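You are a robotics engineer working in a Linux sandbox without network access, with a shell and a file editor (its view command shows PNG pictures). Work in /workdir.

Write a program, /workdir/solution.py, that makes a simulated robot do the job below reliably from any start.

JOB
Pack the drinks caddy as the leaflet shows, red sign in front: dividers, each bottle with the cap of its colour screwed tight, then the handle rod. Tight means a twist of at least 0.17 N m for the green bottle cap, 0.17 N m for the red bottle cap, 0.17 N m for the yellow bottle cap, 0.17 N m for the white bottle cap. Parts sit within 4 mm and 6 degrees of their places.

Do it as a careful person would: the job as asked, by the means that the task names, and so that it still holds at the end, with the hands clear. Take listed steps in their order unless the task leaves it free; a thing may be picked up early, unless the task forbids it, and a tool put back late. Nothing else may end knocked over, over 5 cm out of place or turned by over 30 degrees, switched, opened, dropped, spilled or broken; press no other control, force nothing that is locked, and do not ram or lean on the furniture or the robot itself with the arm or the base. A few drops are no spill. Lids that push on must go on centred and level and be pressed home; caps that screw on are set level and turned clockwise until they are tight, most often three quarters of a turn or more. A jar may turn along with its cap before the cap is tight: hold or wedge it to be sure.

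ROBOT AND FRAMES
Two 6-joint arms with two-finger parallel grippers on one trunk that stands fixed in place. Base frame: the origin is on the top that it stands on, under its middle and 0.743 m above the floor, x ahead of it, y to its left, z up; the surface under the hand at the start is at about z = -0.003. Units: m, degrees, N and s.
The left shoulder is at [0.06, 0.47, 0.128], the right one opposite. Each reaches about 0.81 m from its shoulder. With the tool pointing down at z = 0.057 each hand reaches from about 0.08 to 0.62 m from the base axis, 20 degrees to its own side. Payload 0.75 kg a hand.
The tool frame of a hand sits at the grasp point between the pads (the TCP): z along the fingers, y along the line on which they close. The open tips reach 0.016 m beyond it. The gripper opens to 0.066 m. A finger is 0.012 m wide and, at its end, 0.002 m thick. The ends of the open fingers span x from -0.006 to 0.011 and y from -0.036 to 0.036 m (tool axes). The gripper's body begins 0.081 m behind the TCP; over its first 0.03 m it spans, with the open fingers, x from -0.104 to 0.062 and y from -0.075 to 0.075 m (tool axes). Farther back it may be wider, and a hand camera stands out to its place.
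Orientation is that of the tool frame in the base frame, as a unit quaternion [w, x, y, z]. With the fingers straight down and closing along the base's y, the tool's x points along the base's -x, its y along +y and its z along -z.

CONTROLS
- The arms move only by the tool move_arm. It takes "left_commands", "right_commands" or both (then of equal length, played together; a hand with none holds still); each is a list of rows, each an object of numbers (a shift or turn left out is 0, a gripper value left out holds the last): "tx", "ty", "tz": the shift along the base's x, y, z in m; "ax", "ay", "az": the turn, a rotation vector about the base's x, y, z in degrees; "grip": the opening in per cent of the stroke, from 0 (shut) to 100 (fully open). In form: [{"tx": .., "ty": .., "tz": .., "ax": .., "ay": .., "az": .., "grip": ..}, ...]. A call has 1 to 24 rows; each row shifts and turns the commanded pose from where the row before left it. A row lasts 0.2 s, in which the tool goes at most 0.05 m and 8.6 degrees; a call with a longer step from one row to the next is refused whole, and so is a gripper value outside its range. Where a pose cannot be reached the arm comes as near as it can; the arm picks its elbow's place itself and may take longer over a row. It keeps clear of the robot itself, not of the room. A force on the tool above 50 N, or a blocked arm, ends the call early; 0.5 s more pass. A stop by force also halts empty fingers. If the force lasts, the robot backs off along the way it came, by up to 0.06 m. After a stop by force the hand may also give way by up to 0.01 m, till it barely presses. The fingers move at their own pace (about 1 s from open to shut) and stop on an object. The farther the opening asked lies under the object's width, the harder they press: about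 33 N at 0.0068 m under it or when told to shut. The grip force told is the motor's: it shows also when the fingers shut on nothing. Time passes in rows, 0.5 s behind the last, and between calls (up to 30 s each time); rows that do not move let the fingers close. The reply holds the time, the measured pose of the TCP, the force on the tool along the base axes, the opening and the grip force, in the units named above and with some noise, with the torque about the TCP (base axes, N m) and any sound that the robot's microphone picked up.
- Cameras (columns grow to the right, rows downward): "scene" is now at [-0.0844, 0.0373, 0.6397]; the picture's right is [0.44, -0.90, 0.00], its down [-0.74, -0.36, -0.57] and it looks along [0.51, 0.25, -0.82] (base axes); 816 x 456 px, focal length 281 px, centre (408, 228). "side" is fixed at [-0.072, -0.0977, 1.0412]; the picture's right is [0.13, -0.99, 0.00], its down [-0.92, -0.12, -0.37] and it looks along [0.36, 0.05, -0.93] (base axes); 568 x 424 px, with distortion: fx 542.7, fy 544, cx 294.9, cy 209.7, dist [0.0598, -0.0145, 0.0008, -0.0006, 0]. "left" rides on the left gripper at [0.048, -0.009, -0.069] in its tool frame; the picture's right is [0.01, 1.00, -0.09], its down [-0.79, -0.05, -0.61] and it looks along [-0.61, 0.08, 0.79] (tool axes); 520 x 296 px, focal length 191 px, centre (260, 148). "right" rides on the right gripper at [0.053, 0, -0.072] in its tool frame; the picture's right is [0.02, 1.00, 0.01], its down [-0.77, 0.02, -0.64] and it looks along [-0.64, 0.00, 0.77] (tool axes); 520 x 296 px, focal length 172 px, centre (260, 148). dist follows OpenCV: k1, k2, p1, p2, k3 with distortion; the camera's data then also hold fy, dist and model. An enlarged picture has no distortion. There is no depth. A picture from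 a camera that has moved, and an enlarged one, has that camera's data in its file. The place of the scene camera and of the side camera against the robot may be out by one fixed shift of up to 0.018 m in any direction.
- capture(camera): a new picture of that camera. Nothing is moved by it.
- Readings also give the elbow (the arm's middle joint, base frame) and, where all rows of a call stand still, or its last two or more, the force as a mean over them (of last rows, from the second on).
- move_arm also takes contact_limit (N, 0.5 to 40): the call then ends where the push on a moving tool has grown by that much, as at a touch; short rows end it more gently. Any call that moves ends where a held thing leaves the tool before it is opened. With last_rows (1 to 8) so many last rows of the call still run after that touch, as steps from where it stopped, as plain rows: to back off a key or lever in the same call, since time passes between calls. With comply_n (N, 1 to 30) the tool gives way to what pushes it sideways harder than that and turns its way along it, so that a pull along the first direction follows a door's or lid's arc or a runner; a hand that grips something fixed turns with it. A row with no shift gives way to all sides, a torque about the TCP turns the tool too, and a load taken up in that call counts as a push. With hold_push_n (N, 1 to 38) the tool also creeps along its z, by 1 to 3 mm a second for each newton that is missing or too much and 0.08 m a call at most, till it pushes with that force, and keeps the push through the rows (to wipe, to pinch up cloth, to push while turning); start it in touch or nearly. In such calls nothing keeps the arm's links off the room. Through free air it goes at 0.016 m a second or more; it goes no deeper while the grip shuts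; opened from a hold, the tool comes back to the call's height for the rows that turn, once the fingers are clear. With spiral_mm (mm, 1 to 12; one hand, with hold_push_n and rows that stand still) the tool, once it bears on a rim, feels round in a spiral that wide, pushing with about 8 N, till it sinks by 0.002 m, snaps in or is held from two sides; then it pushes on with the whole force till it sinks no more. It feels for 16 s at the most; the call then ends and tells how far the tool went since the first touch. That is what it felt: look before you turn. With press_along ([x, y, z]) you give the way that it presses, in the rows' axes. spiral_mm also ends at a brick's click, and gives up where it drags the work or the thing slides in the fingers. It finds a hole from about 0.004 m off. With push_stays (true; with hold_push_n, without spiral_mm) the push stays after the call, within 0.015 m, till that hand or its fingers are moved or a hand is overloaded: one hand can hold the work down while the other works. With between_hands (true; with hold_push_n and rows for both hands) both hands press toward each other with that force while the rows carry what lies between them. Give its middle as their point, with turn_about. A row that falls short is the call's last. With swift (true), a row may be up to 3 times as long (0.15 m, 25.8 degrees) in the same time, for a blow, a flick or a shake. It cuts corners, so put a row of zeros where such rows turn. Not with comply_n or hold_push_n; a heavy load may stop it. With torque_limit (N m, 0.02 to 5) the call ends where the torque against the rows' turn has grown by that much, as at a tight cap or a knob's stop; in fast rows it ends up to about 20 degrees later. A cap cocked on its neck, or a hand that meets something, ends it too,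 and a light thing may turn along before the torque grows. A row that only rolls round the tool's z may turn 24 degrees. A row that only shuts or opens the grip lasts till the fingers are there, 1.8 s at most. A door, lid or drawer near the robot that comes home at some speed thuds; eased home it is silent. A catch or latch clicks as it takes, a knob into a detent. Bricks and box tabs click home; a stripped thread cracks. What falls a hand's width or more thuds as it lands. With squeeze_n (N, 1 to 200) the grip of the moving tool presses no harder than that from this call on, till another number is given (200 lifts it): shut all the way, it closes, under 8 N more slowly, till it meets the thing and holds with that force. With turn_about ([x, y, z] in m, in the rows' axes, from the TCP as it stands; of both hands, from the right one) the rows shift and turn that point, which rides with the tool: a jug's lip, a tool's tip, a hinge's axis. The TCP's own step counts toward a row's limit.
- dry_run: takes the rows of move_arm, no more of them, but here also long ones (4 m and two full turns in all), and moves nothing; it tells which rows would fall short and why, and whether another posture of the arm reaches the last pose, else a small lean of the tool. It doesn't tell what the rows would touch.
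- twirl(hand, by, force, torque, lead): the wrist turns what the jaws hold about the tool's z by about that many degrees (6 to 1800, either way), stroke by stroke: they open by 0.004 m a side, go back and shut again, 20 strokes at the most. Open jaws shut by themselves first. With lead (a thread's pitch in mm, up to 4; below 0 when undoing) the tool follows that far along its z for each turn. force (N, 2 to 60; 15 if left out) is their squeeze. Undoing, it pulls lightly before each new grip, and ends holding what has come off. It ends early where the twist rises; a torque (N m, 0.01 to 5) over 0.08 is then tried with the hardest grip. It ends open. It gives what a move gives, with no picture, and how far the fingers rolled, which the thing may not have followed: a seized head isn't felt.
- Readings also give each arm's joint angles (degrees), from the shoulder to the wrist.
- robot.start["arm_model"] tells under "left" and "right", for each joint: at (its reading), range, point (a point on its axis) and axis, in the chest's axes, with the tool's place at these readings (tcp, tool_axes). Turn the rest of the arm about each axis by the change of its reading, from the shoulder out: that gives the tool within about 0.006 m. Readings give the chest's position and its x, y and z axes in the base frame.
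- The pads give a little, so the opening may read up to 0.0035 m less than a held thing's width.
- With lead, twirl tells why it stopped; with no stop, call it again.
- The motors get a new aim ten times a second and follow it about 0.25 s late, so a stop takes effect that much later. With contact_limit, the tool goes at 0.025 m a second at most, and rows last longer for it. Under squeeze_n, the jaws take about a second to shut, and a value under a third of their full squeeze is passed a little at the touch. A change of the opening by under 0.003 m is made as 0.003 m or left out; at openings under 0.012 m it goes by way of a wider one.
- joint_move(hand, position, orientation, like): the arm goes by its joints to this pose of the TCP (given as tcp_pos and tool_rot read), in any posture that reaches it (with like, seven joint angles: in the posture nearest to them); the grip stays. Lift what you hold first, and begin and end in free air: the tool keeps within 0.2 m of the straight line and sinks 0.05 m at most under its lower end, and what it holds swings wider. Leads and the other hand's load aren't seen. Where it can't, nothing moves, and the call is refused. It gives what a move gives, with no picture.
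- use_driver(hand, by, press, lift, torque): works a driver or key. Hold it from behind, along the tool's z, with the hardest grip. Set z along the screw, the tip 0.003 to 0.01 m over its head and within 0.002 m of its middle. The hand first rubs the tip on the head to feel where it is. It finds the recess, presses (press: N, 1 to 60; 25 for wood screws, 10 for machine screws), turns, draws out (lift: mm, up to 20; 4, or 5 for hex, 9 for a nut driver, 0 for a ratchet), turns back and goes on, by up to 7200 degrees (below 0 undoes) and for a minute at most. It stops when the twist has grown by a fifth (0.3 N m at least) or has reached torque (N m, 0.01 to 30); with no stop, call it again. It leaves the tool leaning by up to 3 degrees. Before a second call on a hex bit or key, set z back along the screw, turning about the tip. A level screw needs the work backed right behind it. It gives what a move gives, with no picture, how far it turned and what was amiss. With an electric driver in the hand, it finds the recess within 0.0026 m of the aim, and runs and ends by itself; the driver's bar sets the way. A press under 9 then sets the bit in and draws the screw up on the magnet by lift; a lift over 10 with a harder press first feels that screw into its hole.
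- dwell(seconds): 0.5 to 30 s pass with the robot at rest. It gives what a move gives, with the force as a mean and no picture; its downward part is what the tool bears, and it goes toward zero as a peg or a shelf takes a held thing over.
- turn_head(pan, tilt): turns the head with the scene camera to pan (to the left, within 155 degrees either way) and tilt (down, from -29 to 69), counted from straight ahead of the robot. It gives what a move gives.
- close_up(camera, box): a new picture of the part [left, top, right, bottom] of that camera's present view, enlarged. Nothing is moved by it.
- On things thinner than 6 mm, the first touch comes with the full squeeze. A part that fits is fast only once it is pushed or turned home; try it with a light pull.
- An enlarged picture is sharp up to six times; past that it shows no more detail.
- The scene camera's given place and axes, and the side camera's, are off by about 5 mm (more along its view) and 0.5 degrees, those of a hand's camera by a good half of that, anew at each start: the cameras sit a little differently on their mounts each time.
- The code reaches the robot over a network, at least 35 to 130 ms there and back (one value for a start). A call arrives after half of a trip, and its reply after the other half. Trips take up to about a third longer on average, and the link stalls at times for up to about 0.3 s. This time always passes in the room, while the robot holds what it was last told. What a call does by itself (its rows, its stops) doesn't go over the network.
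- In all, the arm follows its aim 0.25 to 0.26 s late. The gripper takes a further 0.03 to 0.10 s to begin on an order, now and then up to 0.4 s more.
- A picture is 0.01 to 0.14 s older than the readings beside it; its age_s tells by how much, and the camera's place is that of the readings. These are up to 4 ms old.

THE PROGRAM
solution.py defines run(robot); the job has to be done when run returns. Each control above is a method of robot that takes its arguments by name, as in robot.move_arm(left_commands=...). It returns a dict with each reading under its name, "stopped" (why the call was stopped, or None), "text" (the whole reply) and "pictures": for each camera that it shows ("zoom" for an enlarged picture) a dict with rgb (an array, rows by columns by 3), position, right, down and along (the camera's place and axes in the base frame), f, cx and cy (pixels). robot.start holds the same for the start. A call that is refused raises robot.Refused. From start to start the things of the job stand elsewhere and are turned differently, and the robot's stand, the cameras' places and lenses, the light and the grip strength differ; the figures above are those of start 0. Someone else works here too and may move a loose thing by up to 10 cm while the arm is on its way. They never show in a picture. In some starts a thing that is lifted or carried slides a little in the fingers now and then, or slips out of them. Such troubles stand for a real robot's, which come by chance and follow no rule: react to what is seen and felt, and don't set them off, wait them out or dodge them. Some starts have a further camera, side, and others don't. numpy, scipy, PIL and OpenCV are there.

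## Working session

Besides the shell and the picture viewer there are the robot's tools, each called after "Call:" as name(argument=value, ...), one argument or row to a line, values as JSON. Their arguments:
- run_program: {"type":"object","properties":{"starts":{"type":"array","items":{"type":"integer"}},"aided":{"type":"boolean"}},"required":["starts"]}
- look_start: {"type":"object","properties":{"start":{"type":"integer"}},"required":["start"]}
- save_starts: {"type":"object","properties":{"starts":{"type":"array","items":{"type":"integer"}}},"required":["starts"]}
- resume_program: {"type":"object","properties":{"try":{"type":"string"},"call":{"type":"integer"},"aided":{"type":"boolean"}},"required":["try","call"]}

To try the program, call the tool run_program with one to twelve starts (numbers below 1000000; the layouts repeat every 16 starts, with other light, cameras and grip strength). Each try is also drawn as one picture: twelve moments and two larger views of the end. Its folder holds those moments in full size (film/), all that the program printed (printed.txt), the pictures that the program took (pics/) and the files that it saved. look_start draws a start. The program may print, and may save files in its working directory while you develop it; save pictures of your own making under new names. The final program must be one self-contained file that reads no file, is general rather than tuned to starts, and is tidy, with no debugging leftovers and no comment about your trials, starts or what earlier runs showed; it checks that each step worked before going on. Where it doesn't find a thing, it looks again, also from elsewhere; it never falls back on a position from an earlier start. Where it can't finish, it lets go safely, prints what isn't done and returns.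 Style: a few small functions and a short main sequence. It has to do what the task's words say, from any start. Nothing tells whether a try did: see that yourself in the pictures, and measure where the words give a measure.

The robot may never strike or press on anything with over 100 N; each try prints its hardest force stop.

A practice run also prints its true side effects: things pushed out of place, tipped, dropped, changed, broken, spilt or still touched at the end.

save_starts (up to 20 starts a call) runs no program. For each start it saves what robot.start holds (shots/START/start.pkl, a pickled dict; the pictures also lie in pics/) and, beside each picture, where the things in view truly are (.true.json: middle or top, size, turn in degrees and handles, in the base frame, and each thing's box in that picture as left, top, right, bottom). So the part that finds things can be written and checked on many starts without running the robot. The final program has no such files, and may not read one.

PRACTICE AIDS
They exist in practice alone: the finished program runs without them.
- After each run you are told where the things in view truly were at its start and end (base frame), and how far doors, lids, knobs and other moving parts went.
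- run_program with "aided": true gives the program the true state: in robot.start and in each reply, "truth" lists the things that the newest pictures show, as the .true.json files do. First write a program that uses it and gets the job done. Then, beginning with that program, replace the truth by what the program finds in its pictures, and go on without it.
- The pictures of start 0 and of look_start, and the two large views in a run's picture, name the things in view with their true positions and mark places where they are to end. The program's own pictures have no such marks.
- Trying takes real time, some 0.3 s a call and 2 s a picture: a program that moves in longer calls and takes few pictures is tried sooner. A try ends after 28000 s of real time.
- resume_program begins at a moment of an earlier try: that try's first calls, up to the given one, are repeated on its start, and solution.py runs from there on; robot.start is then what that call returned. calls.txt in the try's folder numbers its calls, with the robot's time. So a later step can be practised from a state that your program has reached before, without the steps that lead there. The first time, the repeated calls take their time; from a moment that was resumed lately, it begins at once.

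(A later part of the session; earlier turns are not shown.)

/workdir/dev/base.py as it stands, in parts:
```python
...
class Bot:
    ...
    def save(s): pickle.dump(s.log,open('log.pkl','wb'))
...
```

Call:
run_program(
  starts=[130,131,132,133,134,135,136,137,138,139,140,141],
)

```text
start 130: the program ran to its end; ended at 1896 s after 1879 calls; force stops 0; side effects: none; picture: runs/059_start130/film.png
truly, at the start (base frame, m): drinks caddy middle [0.189, -0.062, 0.089], turned -85.0 degrees; long pale divider middle [0.262, 0.282, 0.034], turned 177.0 degrees; short dark divider middle [0.264, 0.192, 0.034], turned 74.0 degrees; cane juice bottle middle [0.369, -0.019, 0.058], turned -98.0 degrees; rose drink bottle middle [0.411, -0.107, 0.058], turned -123.0 degrees; turmeric drink bottle middle [0.43, -0.035, 0.058], turned 15.0 degrees; coconut milk bottle middle [0.351, -0.1, 0.058], turned -97.0 degrees; handle rod middle [0.268, 0.336, 0.018], turned 175.0 degrees; green bottle cap middle [0.336, 0.138, 0.01], turned 173.0 degrees; red bottle cap middle [0.164, 0.118, 0.01], turned -10.0 degrees; yellow bottle cap middle [0.221, 0.127, 0.01], turned 142.0 degrees; white bottle cap middle [0.275, 0.122, 0.01], turned -66.0 degrees; bottle tray middle [0.396, -0.064, -0.003], turned -97.0 degrees; divider board middle [0.258, 0.23, 0.004], turned -5.0 degrees; packed snack box middle [0.594, 0.236, 0.213], turned -81.0 degrees; packed snack box middle [0.604, 0.236, 0.162], turned -83.0 degrees
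truly, at the end (base frame, m): drinks caddy middle [0.191, -0.04, 0.089], turned -88.0 degrees; long pale divider middle [0.19, -0.039, 0.031], turned 92.0 degrees; short dark divider middle [0.19, -0.039, 0.031], turned -178.0 degrees; cane juice bottle middle [0.164, -0.01, 0.06], turned -90.0 degrees; rose drink bottle middle [0.165, -0.072, 0.06], turned 91.0 degrees; turmeric drink bottle middle [0.216, -0.008, 0.06], turned 89.0 degrees; coconut milk bottle middle [0.218, -0.07, 0.06], turned 90.0 degrees; handle rod middle [0.191, -0.04, 0.17], turned 92.0 degrees; green bottle cap middle [0.164, -0.01, 0.117], turned 85.0 degrees; red bottle cap middle [0.165, -0.072, 0.117], turned -8.0 degrees; yellow bottle cap middle [0.216, -0.008, 0.117], turned 18.0 degrees; white bottle cap middle [0.218, -0.07, 0.117], turned 117.0 degrees; divider board middle [0.258, 0.232, 0.004], turned -5.0 degrees
Trouble: the rod sticks in its ring.

start 131: the program ran to its end; ended at 1998 s after 1973 calls; force stops 0; side effects: none; picture: runs/059_start131/film.png
truly, at the start (base frame, m): drinks caddy middle [0.187, -0.064, 0.101], turned -112.0 degrees; long pale divider middle [0.318, 0.244, 0.043], turned -146.0 degrees; short dark divider middle [0.311, 0.169, 0.043], turned 75.0 degrees; cane juice bottle middle [0.458, -0.074, 0.068], turned -7.0 degrees; rose drink bottle middle [0.342, -0.13, 0.068], turned 112.0 degrees; turmeric drink bottle middle [0.363, -0.047, 0.068], turned -143.0 degrees; coconut milk bottle middle [0.427, -0.15, 0.068], turned 130.0 degrees; handle rod middle [0.31, 0.316, 0.027], turned 175.0 degrees; green bottle cap middle [0.391, 0.135, 0.017], turned -135.0 degrees; red bottle cap middle [0.207, 0.113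, 0.017], turned 113.0 degrees; yellow bottle cap middle [0.267, 0.074, 0.017], turned 172.0 degrees; white bottle cap middle [0.321, 0.09, 0.017], turned 0.0 degrees; divider board middle [0.301, 0.204, 0.011], turned -5.0 degrees; bottle tray middle [0.403, -0.091, 0.004], turned -99.0 degrees; leaflet middle [0.615, -0.197, 0.13], turned -94.0 degrees; packed snack box middle [0.643, 0.174, 0.22], turned -92.0 degrees
truly, at the end (base frame, m): drinks caddy middle [0.186, -0.033, 0.101], turned -90.0 degrees; long pale divider middle [0.186, -0.033, 0.04], turned 90.0 degrees; short dark divider middle [0.186, -0.033, 0.04], turned 1.0 degrees; cane juice bottle middle [0.16, 0.0, 0.071], turned 91.0 degrees; rose drink bottle middle [0.159, -0.067, 0.071], turned -90.0 degrees; turmeric drink bottle middle [0.215, -0.002, 0.071], turned -92.0 degrees; coconut milk bottle middle [0.214, -0.065, 0.071], turned -91.0 degrees; handle rod middle [0.186, -0.034, 0.187], turned 90.0 degrees; green bottle cap middle [0.16, 0.0, 0.131], turned 100.0 degrees; red bottle cap middle [0.159, -0.067, 0.131], turned -118.0 degrees; yellow bottle cap middle [0.215, -0.002, 0.131], turned -36.0 degrees; white bottle cap middle [0.214, -0.065, 0.131], turned -52.0 degrees; divider board middle [0.299, 0.207, 0.011], turned -5.0 degrees
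Trouble: stopped in row 1 (left hand): the held thing left the tool; the commanded pose is now the measured one.

start 132: the program ran to its end; ended at 1897 s after 1826 calls; force stops 0; side effects: none; picture: runs/059_start132/film.png
truly, at the start (base frame, m): drinks caddy middle [0.233, -0.001, 0.087], turned -91.0 degrees; long pale divider middle [0.252, 0.296, 0.036], turned -174.0 degrees; short dark divider middle [0.258, 0.23, 0.036], turned 99.0 degrees; cane juice bottle middle [0.393, -0.082, 0.058], turned 5.0 degrees; rose drink bottle middle [0.454, -0.054, 0.058], turned 38.0 degrees; turmeric drink bottle middle [0.484, 0.011, 0.058], turned -94.0 degrees; coconut milk bottle middle [0.389, 0.022, 0.058], turned -129.0 degrees; handle rod middle [0.221, 0.353, 0.019], turned -6.0 degrees; green bottle cap middle [0.201, 0.137, 0.013], turned -11.0 degrees; red bottle cap middle [0.33, 0.201, 0.013], turned -7.0 degrees; yellow bottle cap middle [0.29, 0.168, 0.013], turned -68.0 degrees; white bottle cap middle [0.248, 0.151, 0.013], turned 42.0 degrees; bottle tray middle [0.425, -0.018, 0.002], turned -85.0 degrees; divider board middle [0.255, 0.263, 0.008], turned 6.0 degrees; packed snack box middle [0.616, 0.276, 0.228], turned -68.0 degrees; packed snack box middle [0.627, 0.278, 0.17], turned -71.0 degrees
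truly, at the end (base frame, m): drinks caddy middle [0.182, -0.036, 0.087], turned -90.0 degrees; long pale divider middle [0.182, -0.036, 0.033], turned 90.0 degrees; short dark divider middle [0.182, -0.036, 0.033], turned -180.0 degrees; cane juice bottle middle [0.157, -0.008, 0.06], turned 89.0 degrees; rose drink bottle middle [0.158, -0.065, 0.06], turned -93.0 degrees; turmeric drink bottle middle [0.207, -0.007, 0.06], turned -90.0 degrees; coconut milk bottle middle [0.206, -0.065, 0.06], turned -92.0 degrees; handle rod middle [0.182, -0.037, 0.161], turned 90.0 degrees; green bottle cap middle [0.157, -0.008, 0.113], turned -26.0 degrees; red bottle cap middle [0.158, -0.065, 0.113], turned -158.0 degrees; yellow bottle cap middle [0.207, -0.007, 0.113], turned 35.0 degrees; white bottle cap middle [0.206, -0.065, 0.113], turned 131.0 degrees; divider board middle [0.254, 0.266, 0.008], turned 6.0 degrees
Trouble: the fingers missed the rod.

start 133: the program ran to its end; ended at 2137 s after 1973 calls; force stops 0; side effects: none; picture: runs/059_start133/film.png
truly, at the start (base frame, m): drinks caddy middle [0.208, -0.042, 0.082], turned -23.0 degrees; long pale divider middle [0.24, 0.286, 0.032], turned -172.0 degrees; short dark divider middle [0.255, 0.202, 0.032], turned 141.0 degrees; cane juice bottle middle [0.362, 0.012, 0.054], turned -91.0 degrees; rose drink bottle middle [0.373, -0.065, 0.054], turned -62.0 degrees; turmeric drink bottle middle [0.438, 0.0, 0.054], turned -148.0 degrees; coconut milk bottle middle [0.455, -0.089, 0.054], turned -1.0 degrees; handle rod middle [0.256, 0.332, 0.018], turned 179.0 degrees; green bottle cap middle [0.226, 0.157, 0.01], turned 124.0 degrees; red bottle cap middle [0.322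, 0.122, 0.01], turned 93.0 degrees; yellow bottle cap middle [0.173, 0.135, 0.01], turned -76.0 degrees; white bottle cap middle [0.277, 0.118, 0.01], turned 100.0 degrees; bottle tray middle [0.403, -0.032, -0.001], turned -91.0 degrees; packed snack box middle [0.59, 0.257, 0.219], turned -85.0 degrees; divider board middle [0.255, 0.235, 0.004], turned -1.0 degrees; packed snack box middle [0.6, 0.256, 0.165], turned -88.0 degrees
truly, at the end (base frame, m): drinks caddy middle [0.196, -0.045, 0.082], turned -91.0 degrees; long pale divider middle [0.195, -0.045, 0.029], turned 89.0 degrees; short dark divider middle [0.195, -0.044, 0.029], turned -1.0 degrees; cane juice bottle middle [0.172, -0.016, 0.056], turned -92.0 degrees; rose drink bottle middle [0.173, -0.073, 0.056], turned 88.0 degrees; turmeric drink bottle middle [0.22, -0.016, 0.056], turned -91.0 degrees; coconut milk bottle middle [0.22, -0.073, 0.056], turned -92.0 degrees; handle rod middle [0.196, -0.043, 0.156], turned -91.0 degrees; green bottle cap middle [0.172, -0.016, 0.108], turned -68.0 degrees; red bottle cap middle [0.173, -0.073, 0.108], turned 89.0 degrees; yellow bottle cap middle [0.22, -0.016, 0.108], turned 161.0 degrees; white bottle cap middle [0.22, -0.073, 0.108], turned 111.0 degrees; divider board middle [0.249, 0.232, 0.004], turned -2.0 degrees
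Trouble: the caddy does not face the front.
Trouble: the green cap is not as expected.

start 134: the program ran to its end; ended at 2030 s after 2010 calls; force stops 0; side effects: none; picture: runs/059_start134/film.png
truly, at the start (base frame, m): drinks caddy middle [0.229, -0.027, 0.093], turned 142.0 degrees; long pale divider middle [0.324, 0.283, 0.038], turned 40.0 degrees; short dark divider middle [0.31, 0.208, 0.038], turned 179.0 degrees; cane juice bottle middle [0.417, -0.087, 0.062], turned 93.0 degrees; rose drink bottle middle [0.487, 0.006, 0.062], turned -83.0 degrees; turmeric drink bottle middle [0.429, -0.008, 0.062], turned 89.0 degrees; coconut milk bottle middle [0.483, -0.078, 0.062], turned -154.0 degrees; handle rod middle [0.311, 0.351, 0.022], turned 179.0 degrees; green bottle cap middle [0.216, 0.149, 0.013], turned -88.0 degrees; red bottle cap middle [0.27, 0.148, 0.013], turned 130.0 degrees; yellow bottle cap middle [0.394, 0.112, 0.013], turned 39.0 degrees; white bottle cap middle [0.341, 0.147, 0.013], turned -55.0 degrees; divider board middle [0.31, 0.244, 0.007], turned -1.0 degrees; bottle tray middle [0.455, -0.045, 0.001], turned -87.0 degrees; packed snack box middle [0.639, 0.24, 0.218], turned -87.0 degrees; packed snack box middle [0.649, 0.238, 0.166], turned -90.0 degrees
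truly, at the end (base frame, m): drinks caddy middle [0.194, -0.039, 0.093], turned -90.0 degrees; long pale divider middle [0.193, -0.038, 0.035], turned 89.0 degrees; short dark divider middle [0.193, -0.038, 0.035], turned 180.0 degrees; cane juice bottle middle [0.17, -0.006, 0.064], turned 89.0 degrees; rose drink bottle middle [0.167, -0.069, 0.064], turned -89.0 degrees; turmeric drink bottle middle [0.219, -0.008, 0.064], turned 88.0 degrees; coconut milk bottle middle [0.219, -0.07, 0.064], turned 89.0 degrees; handle rod middle [0.194, -0.038, 0.174], turned 90.0 degrees; green bottle cap middle [0.17, -0.006, 0.122], turned 31.0 degrees; red bottle cap middle [0.167, -0.069, 0.122], turned 60.0 degrees; yellow bottle cap middle [0.219, -0.008, 0.122], turned 157.0 degrees; white bottle cap middle [0.219, -0.07, 0.122], turned 154.0 degrees; divider board middle [0.309, 0.247, 0.007], turned -1.0 degrees
Trouble: stopped in row 5 (right hand): the held thing left the tool; the commanded pose is now the measured one.

start 135: the program ran to its end; ended at 1910 s after 1842 calls; force stops 0; side effects: none; picture: runs/059_start135/film.png
truly, at the start (base frame, m): drinks caddy middle [0.163, -0.04, 0.092], turned -57.0 degrees; long pale divider middle [0.249, 0.29, 0.04], turned -180.0 degrees; short dark divider middle [0.25, 0.224, 0.04], turned -180.0 degrees; cane juice bottle middle [0.417, -0.046, 0.064], turned -55.0 degrees; rose drink bottle middle [0.394, -0.103, 0.064], turned -8.0 degrees; turmeric drink bottle middle [0.332, -0.007, 0.064], turned -74.0 degrees; coconut milk bottle middle [0.317, -0.087, 0.064], turned 61.0 degrees; handle rod middle [0.249, 0.357, 0.026], turned -180.0 degrees; green bottle cap middle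 [0.348, 0.153, 0.018], turned 126.0 degrees; red bottle cap middle [0.297, 0.149, 0.018], turned -78.0 degrees; yellow bottle cap middle [0.146, 0.153, 0.018], turned -176.0 degrees; white bottle cap middle [0.221, 0.17, 0.018], turned -70.0 degrees; bottle tray middle [0.366, -0.061, 0.007], turned -96.0 degrees; leaflet middle [0.603, -0.143, 0.136], turned -87.0 degrees; divider board middle [0.25, 0.257, 0.012], turned 0.0 degrees; packed snack box middle [0.571, 0.265, 0.229], turned -76.0 degrees
truly, at the end (base frame, m): drinks caddy middle [0.196, -0.032, 0.092], turned -91.0 degrees; long pale divider middle [0.196, -0.032, 0.037], turned 89.0 degrees; short dark divider middle [0.196, -0.031, 0.037], turned 179.0 degrees; cane juice bottle middle [0.172, -0.003, 0.065], turned -93.0 degrees; rose drink bottle middle [0.172, -0.06, 0.065], turned -90.0 degrees; turmeric drink bottle middle [0.223, -0.005, 0.065], turned -94.0 degrees; coconut milk bottle middle [0.221, -0.06, 0.065], turned -92.0 degrees; handle rod middle [0.196, -0.032, 0.167], turned -91.0 degrees; green bottle cap middle [0.172, -0.003, 0.119], turned -99.0 degrees; red bottle cap middle [0.172, -0.06, 0.119], turned -74.0 degrees; yellow bottle cap middle [0.223, -0.005, 0.119], turned -75.0 degrees; white bottle cap middle [0.221, -0.06, 0.119], turned -13.0 degrees; divider board middle [0.25, 0.258, 0.012], turned 0.0 degrees; bottle tray middle [0.366, -0.061, 0.007], turned -96.0 degrees

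start 136: the program ran to its end; ended at 2111 s after 1992 calls; force stops 0; side effects: none; picture: runs/059_start136/film.png
truly, at the start (base frame, m): drinks caddy middle [0.196, -0.048, 0.092], turned -76.0 degrees; long pale divider middle [0.292, 0.277, 0.04], turned 0.0 degrees; short dark divider middle [0.293, 0.211, 0.04], turned -31.0 degrees; cane juice bottle middle [0.395, -0.1, 0.063], turned 86.0 degrees; rose drink bottle middle [0.489, -0.092, 0.063], turned 28.0 degrees; turmeric drink bottle middle [0.488, -0.019, 0.063], turned 91.0 degrees; coconut milk bottle middle [0.391, -0.035, 0.063], turned -94.0 degrees; handle rod middle [0.291, 0.344, 0.025], turned 1.0 degrees; green bottle cap middle [0.316, 0.152, 0.017], turned 86.0 degrees; red bottle cap middle [0.274, 0.127, 0.017], turned 117.0 degrees; yellow bottle cap middle [0.362, 0.155, 0.017], turned 17.0 degrees; white bottle cap middle [0.219, 0.154, 0.017], turned 134.0 degrees; divider board middle [0.292, 0.244, 0.011], turned 1.0 degrees; bottle tray middle [0.431, -0.062, 0.006], turned -88.0 degrees; packed snack box middle [0.65, 0.257, 0.224], turned -85.0 degrees; packed snack box middle [0.661, 0.256, 0.171], turned -88.0 degrees
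truly, at the end (base frame, m): drinks caddy middle [0.184, -0.037, 0.092], turned -91.0 degrees; long pale divider middle [0.184, -0.036, 0.037], turned -91.0 degrees; short dark divider middle [0.183, -0.037, 0.037], turned 180.0 degrees; cane juice bottle middle [0.161, -0.007, 0.064], turned 88.0 degrees; rose drink bottle middle [0.159, -0.066, 0.064], turned -93.0 degrees; turmeric drink bottle middle [0.207, -0.007, 0.064], turned 91.0 degrees; coconut milk bottle middle [0.208, -0.066, 0.064], turned 87.0 degrees; handle rod middle [0.184, -0.038, 0.168], turned -91.0 degrees; green bottle cap middle [0.161, -0.007, 0.118], turned -102.0 degrees; red bottle cap middle [0.159, -0.066, 0.118], turned 176.0 degrees; yellow bottle cap middle [0.207, -0.007, 0.118], turned -169.0 degrees; white bottle cap middle [0.208, -0.066, 0.118], turned -131.0 degrees; divider board middle [0.292, 0.247, 0.011], turned 1.0 degrees
Trouble: the fingers missed the yellow bottle.
Trouble: the fingers missed the yellow bottle.
Trouble: the white cap does not go in.

start 137: the program ran to its end; ended at 1975 s after 1846 calls; force stops 0; side effects: none; picture: runs/059_start137/film.png
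truly, at the start (base frame, m): drinks caddy middle [0.261, -0.075, 0.089], turned -69.0 degrees; long pale divider middle [0.268, 0.274, 0.034], turned -172.0 degrees; short dark divider middle [0.287, 0.207, 0.034], turned 57.0 degrees; cane juice bottle middle [0.402, -0.073, 0.058], turned 122.0 degrees; rose drink bottle middle [0.456, 0.002, 0.058], turned 123.0 degrees; turmeric drink bottle middle [0.475, -0.059, 0.058], turned 17.0 degrees; coconut milk bottle middle [0.373, 0.007, 0.058], turned -154.0 degrees; handle rod middle [0.258, 0.343, 0.019], turned -172.0 degrees; green bottle cap middle [0.363, 0.131, 0.01], turned 151.0 degrees; red bottle cap middle [0.216, 0.107, 0.01], turned -2.0 degrees; yellow bottle cap middle [0.315, 0.128, 0.01], turned -70.0 degrees; white bottle cap middle [0.261, 0.132, 0.01], turned 160.0 degrees; divider board middle [0.273, 0.239, 0.004], turned 8.0 degrees; bottle tray middle [0.419, -0.032, -0.002], turned -75.0 degrees; packed snack box middle [0.614, 0.277, 0.216], turned -97.0 degrees; packed snack box middle [0.624, 0.274, 0.163], turned -100.0 degrees
truly, at the end (base frame, m): drinks caddy middle [0.187, -0.038, 0.089], turned -92.0 degrees; long pale divider middle [0.186, -0.037, 0.031], turned 88.0 degrees; short dark divider middle [0.187, -0.037, 0.031], turned 178.0 degrees; cane juice bottle middle [0.163, -0.006, 0.06], turned 86.0 degrees; rose drink bottle middle [0.16, -0.068, 0.06], turned 85.0 degrees; turmeric drink bottle middle [0.214, -0.008, 0.06], turned 85.0 degrees; coconut milk bottle middle [0.212, -0.068, 0.06], turned 87.0 degrees; handle rod middle [0.187, -0.04, 0.168], turned -92.0 degrees; green bottle cap middle [0.163, -0.006, 0.117], turned 19.0 degrees; red bottle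 cap middle [0.16, -0.068, 0.117], turned 76.0 degrees; yellow bottle cap middle [0.214, -0.008, 0.117], turned -73.0 degrees; white bottle cap middle [0.212, -0.068, 0.117], turned 50.0 degrees; divider board middle [0.272, 0.242, 0.004], turned 8.0 degrees

start 138: the program ran to its end; ended at 1967 s after 2054 calls; force stops 0; side effects: none; picture: runs/059_start138/film.png
truly, at the start (base frame, m): drinks caddy middle [0.203, -0.025, 0.086], turned -71.0 degrees; long pale divider middle [0.282, 0.245, 0.035], turned 179.0 degrees; short dark divider middle [0.277, 0.198, 0.035], turned -142.0 degrees; cane juice bottle middle [0.447, -0.032, 0.058], turned -78.0 degrees; rose drink bottle middle [0.376, -0.027, 0.058], turned 79.0 degrees; turmeric drink bottle middle [0.465, -0.104, 0.058], turned -163.0 degrees; coconut milk bottle middle [0.379, -0.104, 0.058], turned 104.0 degrees; handle rod middle [0.264, 0.323, 0.021], turned 180.0 degrees; green bottle cap middle [0.192, 0.109, 0.013], turned -88.0 degrees; red bottle cap middle [0.348, 0.147, 0.013], turned 40.0 degrees; yellow bottle cap middle [0.296, 0.153, 0.013], turned -81.0 degrees; white bottle cap middle [0.257, 0.11, 0.013], turned -53.0 degrees; divider board middle [0.264, 0.226, 0.007], turned 0.0 degrees; bottle tray middle [0.429, -0.074, 0.003], turned -85.0 degrees; packed snack box middle [0.618, 0.268, 0.22], turned -86.0 degrees; packed snack box middle [0.629, 0.266, 0.168], turned -88.0 degrees
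truly, at the end (base frame, m): drinks caddy middle [0.188, -0.038, 0.086], turned -94.0 degrees; long pale divider middle [0.188, -0.038, 0.032], turned -94.0 degrees; short dark divider middle [0.188, -0.037, 0.032], turned 176.0 degrees; cane juice bottle middle [0.165, -0.009, 0.059], turned -96.0 degrees; rose drink bottle middle [0.16, -0.064, 0.059], turned -93.0 degrees; turmeric drink bottle middle [0.213, -0.012, 0.059], turned -97.0 degrees; coconut milk bottle middle [0.209, -0.068, 0.059], turned -96.0 degrees; handle rod middle [0.188, -0.035, 0.16], turned -94.0 degrees; green bottle cap middle [0.165, -0.009, 0.112], turned -110.0 degrees; red bottle cap middle [0.16, -0.064, 0.112], turned 36.0 degrees; yellow bottle cap middle [0.213, -0.012, 0.112], turned -81.0 degrees; white bottle cap middle [0.209, -0.068, 0.112], turned -116.0 degrees; divider board middle [0.263, 0.227, 0.007], turned 0.0 degrees
Trouble: the rod is not centred.

start 139: the program ran to its end; ended at 1936 s after 1882 calls; force stops 0; side effects: none; picture: runs/059_start139/film.png
truly, at the start (base frame, m): drinks caddy middle [0.199, -0.02, 0.095], turned -109.0 degrees; long pale divider middle [0.298, 0.272, 0.041], turned -169.0 degrees; short dark divider middle [0.297, 0.227, 0.041], turned 158.0 degrees; cane juice bottle middle [0.366, 0.001, 0.065], turned -3.0 degrees; rose drink bottle middle [0.369, -0.081, 0.065], turned -175.0 degrees; turmeric drink bottle middle [0.455, -0.053, 0.065], turned -11.0 degrees; coconut milk bottle middle [0.458, 0.029, 0.065], turned 133.0 degrees; handle rod middle [0.281, 0.364, 0.026], turned -173.0 degrees; green bottle cap middle [0.269, 0.177, 0.018], turned -125.0 degrees; red bottle cap middle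 [0.243, 0.131, 0.018], turned -35.0 degrees; yellow bottle cap middle [0.342, 0.143, 0.018], turned -44.0 degrees; white bottle cap middle [0.369, 0.182, 0.018], turned 98.0 degrees; divider board middle [0.293, 0.261, 0.012], turned 7.0 degrees; bottle tray middle [0.425, -0.022, 0.006], turned -87.0 degrees; packed snack box middle [0.611, 0.271, 0.233], turned -82.0 degrees; packed snack box middle [0.623, 0.27, 0.174], turned -84.0 degrees
truly, at the end (base frame, m): drinks caddy middle [0.175, -0.045, 0.095], turned -90.0 degrees; long pale divider middle [0.175, -0.044, 0.038], turned 90.0 degrees; short dark divider middle [0.175, -0.045, 0.038], turned 0.0 degrees; cane juice bottle middle [0.15, -0.014, 0.067], turned -93.0 degrees; rose drink bottle middle [0.151, -0.075, 0.067], turned 88.0 degrees; turmeric drink bottle middle [0.199, -0.015, 0.067], turned 90.0 degrees; coconut milk bottle middle [0.201, -0.075, 0.067], turned 89.0 degrees; handle rod middle [0.175, -0.045, 0.173], turned 90.0 degrees; green bottle cap middle [0.15, -0.014, 0.123], turned 67.0 degrees; red bottle cap middle [0.151, -0.075, 0.123], turned -143.0 degrees; yellow bottle cap middle [0.199, -0.015, 0.123], turned -122.0 degrees; white bottle cap middle [0.201, -0.075, 0.123], turned 67.0 degrees; divider board middle [0.293, 0.262, 0.012], turned 7.0 degrees

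start 140: the program ran to its end; ended at 2118 s after 1932 calls; force stops 0; side effects: none; picture: runs/059_start140/film.png
truly, at the start (base frame, m): drinks caddy middle [0.174, -0.051, 0.09], turned -132.0 degrees; long pale divider middle [0.232, 0.264, 0.038], turned -167.0 degrees; short dark divider middle [0.247, 0.2, 0.038], turned 51.0 degrees; cane juice bottle middle [0.44, -0.003, 0.061], turned -45.0 degrees; rose drink bottle middle [0.368, -0.081, 0.061], turned -61.0 degrees; turmeric drink bottle middle [0.431, -0.079, 0.061], turned 33.0 degrees; coconut milk bottle middle [0.373, -0.015, 0.061], turned -85.0 degrees; handle rod middle [0.217, 0.329, 0.024], turned -167.0 degrees; green bottle cap middle [0.25, 0.127, 0.015], turned -106.0 degrees; red bottle cap middle [0.285, 0.156, 0.015], turned -163.0 degrees; yellow bottle cap middle [0.346, 0.161, 0.015], turned 50.0 degrees; white bottle cap middle [0.186, 0.133, 0.015], turned -76.0 degrees; packed snack box middle [0.557, 0.25, 0.225], turned -80.0 degrees; divider board middle [0.24, 0.232, 0.01], turned 13.0 degrees; packed snack box middle [0.566, 0.25, 0.171], turned -83.0 degrees; bottle tray middle [0.403, -0.053, 0.005], turned -82.0 degrees
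truly, at the end (base frame, m): drinks caddy middle [0.183, -0.034, 0.09], turned -89.0 degrees; long pale divider middle [0.183, -0.033, 0.035], turned 91.0 degrees; short dark divider middle [0.183, -0.034, 0.035], turned 0.0 degrees; cane juice bottle middle [0.158, -0.006, 0.063], turned -92.0 degrees; rose drink bottle middle [0.159, -0.064, 0.063], turned -86.0 degrees; turmeric drink bottle middle [0.207, -0.005, 0.063], turned 89.0 degrees; coconut milk bottle middle [0.208, -0.063, 0.063], turned -90.0 degrees; handle rod middle [0.184, -0.035, 0.165], turned -89.0 degrees; green bottle cap middle [0.158, -0.006, 0.116], turned -107.0 degrees; red bottle cap middle [0.159, -0.064, 0.116], turned -132.0 degrees; yellow bottle cap middle [0.207, -0.005, 0.116], turned 86.0 degrees; white bottle cap middle [0.208, -0.063, 0.116], turned -137.0 degrees; divider board middle [0.239, 0.233, 0.01], turned 13.0 degrees
Trouble: the yellow bottle is not as expected.
Trouble: the white bottle is not as expected.
Trouble: stopped in row 11 (right hand): the held thing left the tool; the commanded pose is now the measured one.
Trouble: the red cap is not as expected.

start 141: the program ran to its end; ended at 1846 s after 1871 calls; force stops 0; side effects: none; picture: runs/059_start141/film.png
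truly, at the start (base frame, m): drinks caddy middle [0.257, -0.048, 0.091], turned 98.0 degrees; long pale divider middle [0.278, 0.249, 0.039], turned 148.0 degrees; short dark divider middle [0.274, 0.182, 0.039], turned 177.0 degrees; cane juice bottle middle [0.39, -0.106, 0.062], turned -160.0 degrees; rose drink bottle middle [0.472, -0.112, 0.062], turned -135.0 degrees; turmeric drink bottle middle [0.488, -0.043, 0.062], turned -39.0 degrees; coconut milk bottle middle [0.422, -0.034, 0.062], turned 1.0 degrees; handle rod middle [0.281, 0.316, 0.024], turned 177.0 degrees; green bottle cap middle [0.303, 0.128, 0.016], turned -159.0 degrees; red bottle cap middle [0.249, 0.128, 0.016], turned -8.0 degrees; yellow bottle cap middle [0.347, 0.099, 0.016], turned -142.0 degrees; white bottle cap middle [0.2, 0.104, 0.016], turned -126.0 degrees; bottle tray middle [0.438, -0.069, 0.005], turned -108.0 degrees; divider board middle [0.276, 0.216, 0.01], turned -3.0 degrees; leaflet middle [0.663, -0.162, 0.134], turned -88.0 degrees; packed snack box middle [0.635, 0.213, 0.226], turned -83.0 degrees
truly, at the end (base frame, m): drinks caddy middle [0.189, -0.053, 0.091], turned -87.0 degrees; long pale divider middle [0.188, -0.053, 0.036], turned -87.0 degrees; short dark divider middle [0.188, -0.053, 0.036], turned -176.0 degrees; cane juice bottle middle [0.164, -0.025, 0.064], turned -86.0 degrees; rose drink bottle middle [0.168, -0.083, 0.064], turned 92.0 degrees; turmeric drink bottle middle [0.21, -0.022, 0.064], turned 93.0 degrees; coconut milk bottle middle [0.217, -0.081, 0.064], turned 92.0 degrees; handle rod middle [0.189, -0.052, 0.167], turned 93.0 degrees; green bottle cap middle [0.164, -0.025, 0.118], turned 168.0 degrees; red bottle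 cap middle [0.168, -0.083, 0.118], turned -53.0 degrees; yellow bottle cap middle [0.21, -0.022, 0.118], turned -32.0 degrees; white bottle cap middle [0.217, -0.081, 0.118], turned -152.0 degrees; divider board middle [0.276, 0.217, 0.01], turned -3.0 degrees
Trouble: the left arm does not reach that far.
Trouble: the left arm does not reach that far.
```

```bash
cd /workdir && python3 dev/score.py <<'E'
130 191 -40 89 -88 164 -10 -90 165 -72 91 216 -8 89 218 -70 90 191 -40 170
131 186 -33 101 -90 160 0 91 159 -67 -90 215 -2 -92 214 -65 -91 186 -34 187
132 182 -36 87 -90 157 -8 89 158 -65 -93 207 -7 -90 206 -65 -92 182 -37 161
133 196 -45 82 -91 172 -16 -92 173 -73 88 220 -16 -91 220 -73 -92 196 -43 156
134 194 -39 93 -90 170 -6 89 167 -69 -89 219 -8 88 219 -70 89 194 -38 174
135 196 -32 92 -91 172 -3 -93 172 -60 -90 223 -5 -94 221 -60 -92 196 -32 167
136 184 -37 92 -91 161 -7 88 159 -66 -93 207 -7 91 208 -66 87 184 -38 168
137 187 -38 89 -92 163 -6 86 160 -68 85 214 -8 85 212 -68 87 187 -40 168
138 188 -38 86 -94 165 -9 -96 160 -64 -93 213 -12 -97 209 -68 -96 188 -35 160
139 175 -45 95 -90 150 -14 -93 151 -75 88 199 -15 90 201 -75 89 175 -45 173
140 183 -34 90 -89 158 -6 -92 159 -64 -86 207 -5 89 208 -63 -90 184 -35 165
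141 189 -53 91 -87 164 -25 -86 168 -83 92 210 -22 93 217 -81 92 189 -52 167
E
cat dev/score.py; grep -c Stopped runs/059_*/printed.txt
```

```text
130 1.00 (-0.3, 0.5) 0.6 -2 | ( 0.9, 0.6) 1.1 -1 | (-0.1, 0.7) 0.7 -3 | (-0.3, 0.5) 0.6 -2 | rod 0.0
131 1.06 (-1.9, 0.7) 2.0  1 | (-0.9, 1.7) 1.9  0 | ( 1.1,-1.3) 1.7 -2 | ( 0.1,-0.3) 0.3 -1 | rod 1.0
132 0.91 ( 1.0, 0.2) 1.1 -1 | ( 0.0, 1.2) 1.2 -3 | ( 1.0, 1.2) 1.6  0 | ( 0.0, 1.2) 1.2 -2 | rod 1.0
133 0.91 ( 0.5, 0.8) 0.9 -1 | (-1.5, 0.6) 1.6 -1 | (-0.5, 1.6) 1.7  0 | ( 0.5,-0.2) 0.6 -1 | rod 2.0
134 1.00 (-2.2, 2.6) 3.4 -1 | ( 0.8,-0.4) 0.9  1 | (-1.2, 0.6) 1.4 -2 | (-1.2, 0.6) 1.4 -1 | rod 1.0
135 0.92 ( 0.2, 0.4) 0.5 -2 | (-0.8, 0.2) 0.8  1 | ( 2.2,-0.7) 2.3 -3 | ( 1.2,-0.6) 1.3 -1 | rod 0.0
136 0.94 (-1.1, 1.0) 1.5 -1 | (-0.1, 0.9) 0.9 -2 | (-2.1, 1.9) 2.8  2 | (-0.1, 0.0) 0.1 -2 | rod 1.0
137 0.97 (-0.5, 1.5) 1.5 -2 | ( 0.3, 1.3) 1.3 -3 | ( 0.3, 1.3) 1.3 -3 | ( 0.4,-0.6) 0.7 -1 | rod 2.0
138 0.91 ( 1.0,-0.5) 1.1 -2 | ( 2.2, 0.1) 2.2  1 | (-0.8,-0.1) 0.9 -3 | (-0.9, 0.7) 1.1 -2 | rod 3.0
139 0.96 (-0.3, 1.7) 1.7 -3 | (-1.3, 0.7) 1.4 -2 | (-1.3, 0.7) 1.4  0 | ( 0.7, 0.7) 1.0 -1 | rod 0.0
140 0.92 ( 0.2, 0.3) 0.3 -3 | ( 0.2, 1.4) 1.4  3 | ( 0.2, 0.4) 0.5 -2 | ( 0.2, 1.3) 1.3 -1 | rod 1.4
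141 0.94 (-1.1, 0.7) 1.3  1 | (-2.1, 0.3) 2.1 -1 | (-2.0, 1.3) 2.4  0 | ( 1.9, 0.9) 2.1 -1 | rod 1.0
import sys,numpy as np
# start: caddy x y z yaw | g x y yaw | r | y | w | rod x y z
for l in sys.stdin:
    v=list(map(float,l.split()))
    if not v: continue
    s=(v[19]-v[3])/81.2; a=np.radians(v[4]+90); R=np.array([[np.cos(a),np.sin(a)],[-np.sin(a),np.cos(a)]])
    c=np.array(v[1:3]); out=[]
    for k,(ex,ey) in enumerate(((-1,1),(-1,-1),(1,1),(1,-1))):
        b=v[5+3*k:8+3*k]; d=R@(b[:2]-c)-np.array([26.3*ex,30.5*ey])*s
        out.append(f'({d[0]*ex:4.1f},{d[1]*ey:4.1f}){np.hypot(*d):4.1f} {(b[2]-v[4]+90)%180-90:2.0f}')
    print(int(v[0]),f'{s:.2f}',' | '.join(out),'| rod',round(float(np.linalg.norm(v[17:19]-c)),1))
runs/059_start130/printed.txt:0
runs/059_start131/printed.txt:0
runs/059_start132/printed.txt:0
runs/059_start133/printed.txt:0
runs/059_start134/printed.txt:0
runs/059_start135/printed.txt:0
runs/059_start136/printed.txt:0
runs/059_start137/printed.txt:0
runs/059_start138/printed.txt:0
runs/059_start139/printed.txt:0
runs/059_start140/printed.txt:0
runs/059_start141/printed.txt:0
```

View /workdir/runs/059_start140/film.png

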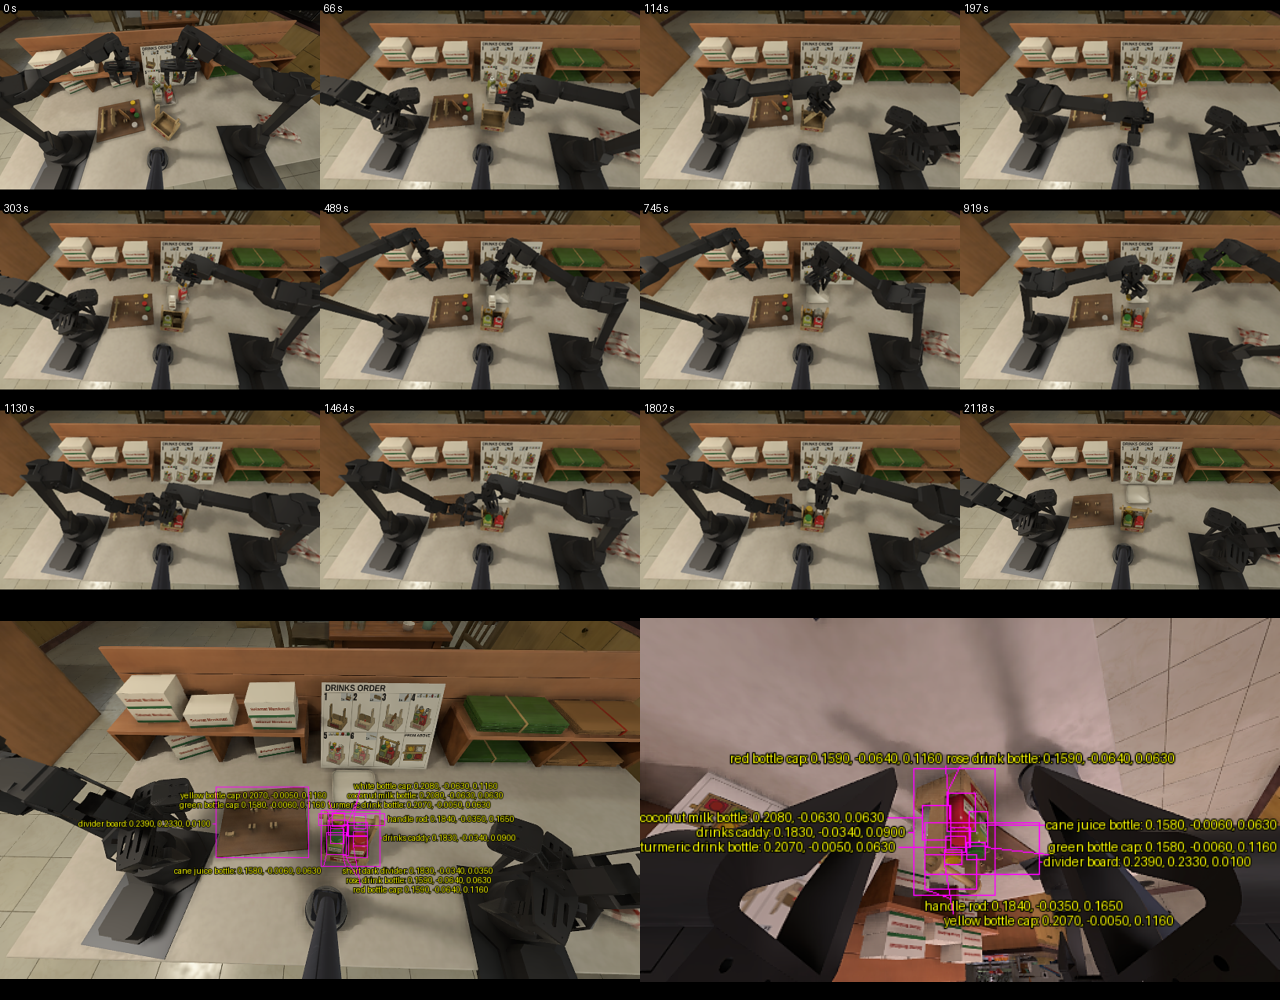

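```bash
cd /workdir && ls runs/059_start140/film | tail -n 4; python3 - <<'E'
from PIL import Image
import glob
for s in (140,):
    for f in sorted(glob.glob(f'runs/059_start{s}/film/*'))[-3:]: print(f, Image.open(f).size)
    fs=sorted(glob.glob(f'runs/059_start{s}/pics/*.png')); print(len(fs), fs[:12])
E
```

```text
08_1130s.png
09_1464s.png
10_1802s.png
11_2118s.png
runs/059_start140/film/09_1464s.png (640, 400)
runs/059_start140/film/10_1802s.png (640, 400)
runs/059_start140/film/11_2118s.png (640, 400)
354 ['runs/059_start140/pics/000_left.png', 'runs/059_start140/pics/000_right.png', 'runs/059_start140/pics/000_scene.png', 'runs/059_start140/pics/000_side.png', 'runs/059_start140/pics/001_zoom.png', 'runs/059_start140/pics/004_zoom.png', 'runs/059_start140/pics/009_scene.png', 'runs/059_start140/pics/010_zoom.png', 'runs/059_start140/pics/011_zoom.png', 'runs/059_start140/pics/013_zoom.png', 'runs/059_start140/pics/014_zoom.png', 'runs/059_start140/pics/015_zoom.png']
```

```bash
cd /workdir && python3 - <<'E'
from PIL import Image, ImageDraw
import glob
W,H=400,224
M=Image.new('RGB',(4*W,3*H))
for k,s in enumerate(range(130,142)):
    fs=sorted(glob.glob(f'runs/059_start{s}/pics/*.png'),key=lambda f:int(f.split('/')[-1].split('_')[0]))
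    im=Image.open(fs[-1]).convert('RGB').resize((W,H),Image.LANCZOS); ImageDraw.Draw(im).text((3,3),str(s),fill='yellow')
    M.paste(im,(k%4*W,k//4*H))
M.save('w/m.png')
W,H=300,260
M=Image.new('RGB',(4*W,3*H))
for k,s in enumerate(range(130,142)):
    im=Image.open(sorted(glob.glob(f'runs/059_start{s}/film/*'))[-1]).convert('RGB').crop((280,20,530,236)).resize((W,H),Image.LANCZOS); ImageDraw.Draw(im).text((3,3),str(s),fill='yellow')
    M.paste(im,(k%4*W,k//4*H))
M.save('w/m2.png')
E
```

```text
(no output)
```

View /workdir/w/m.png

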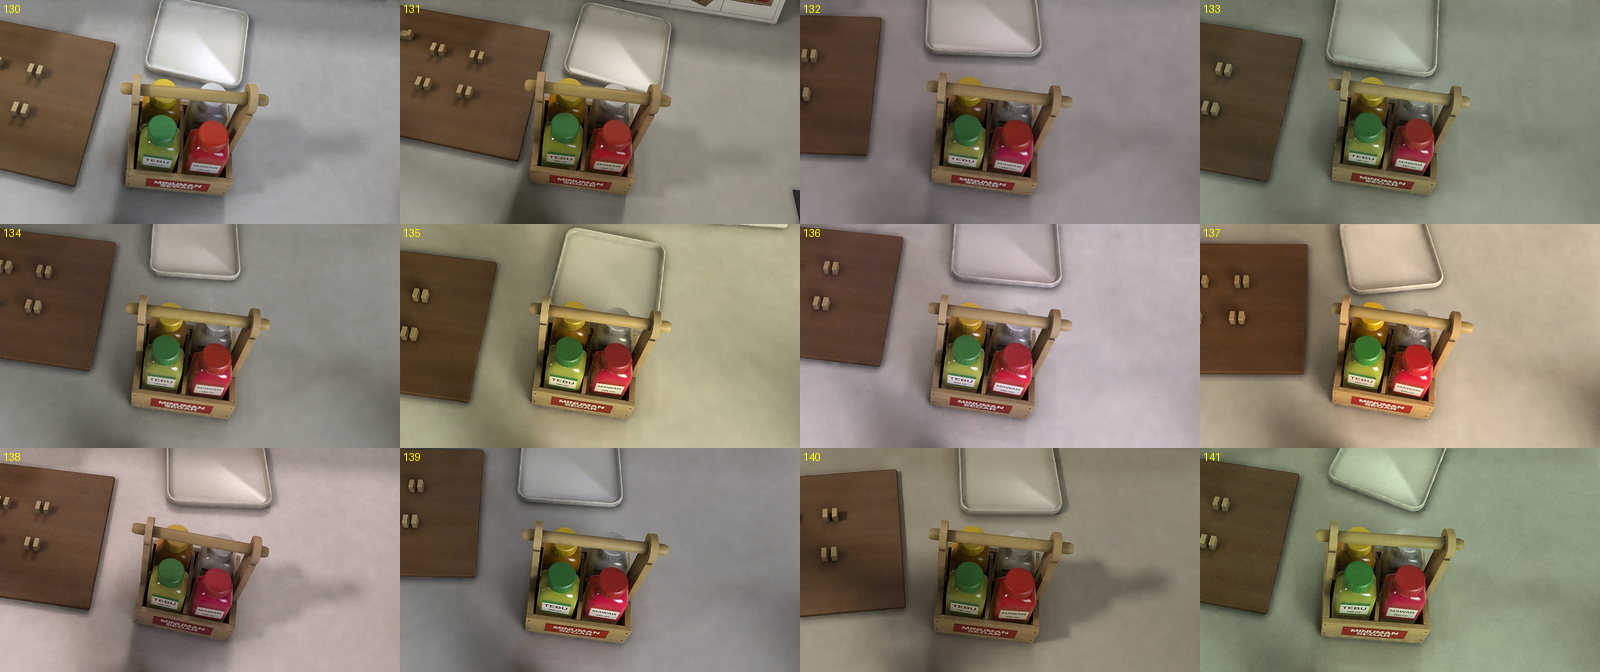

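View /workdir/w/m2.png

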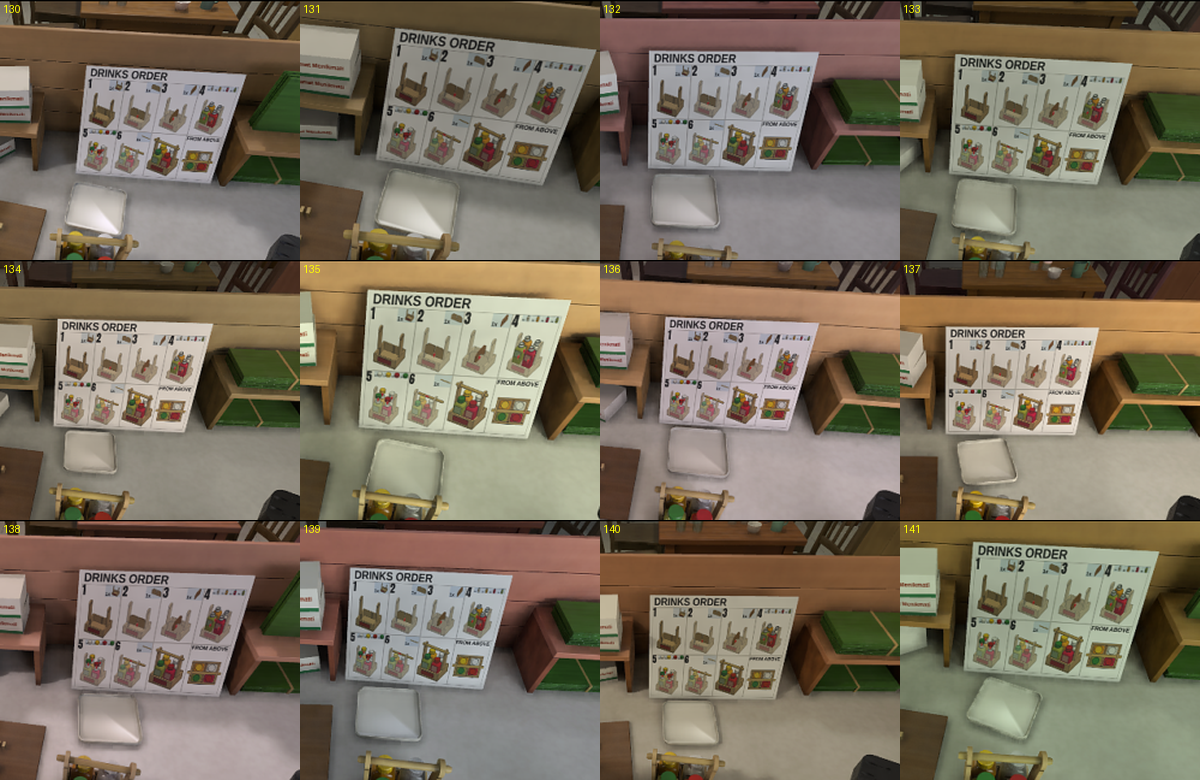

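```bash
cd /workdir && cmp solution.py w/final_059.py && echo unchanged
```

```text
unchanged
```

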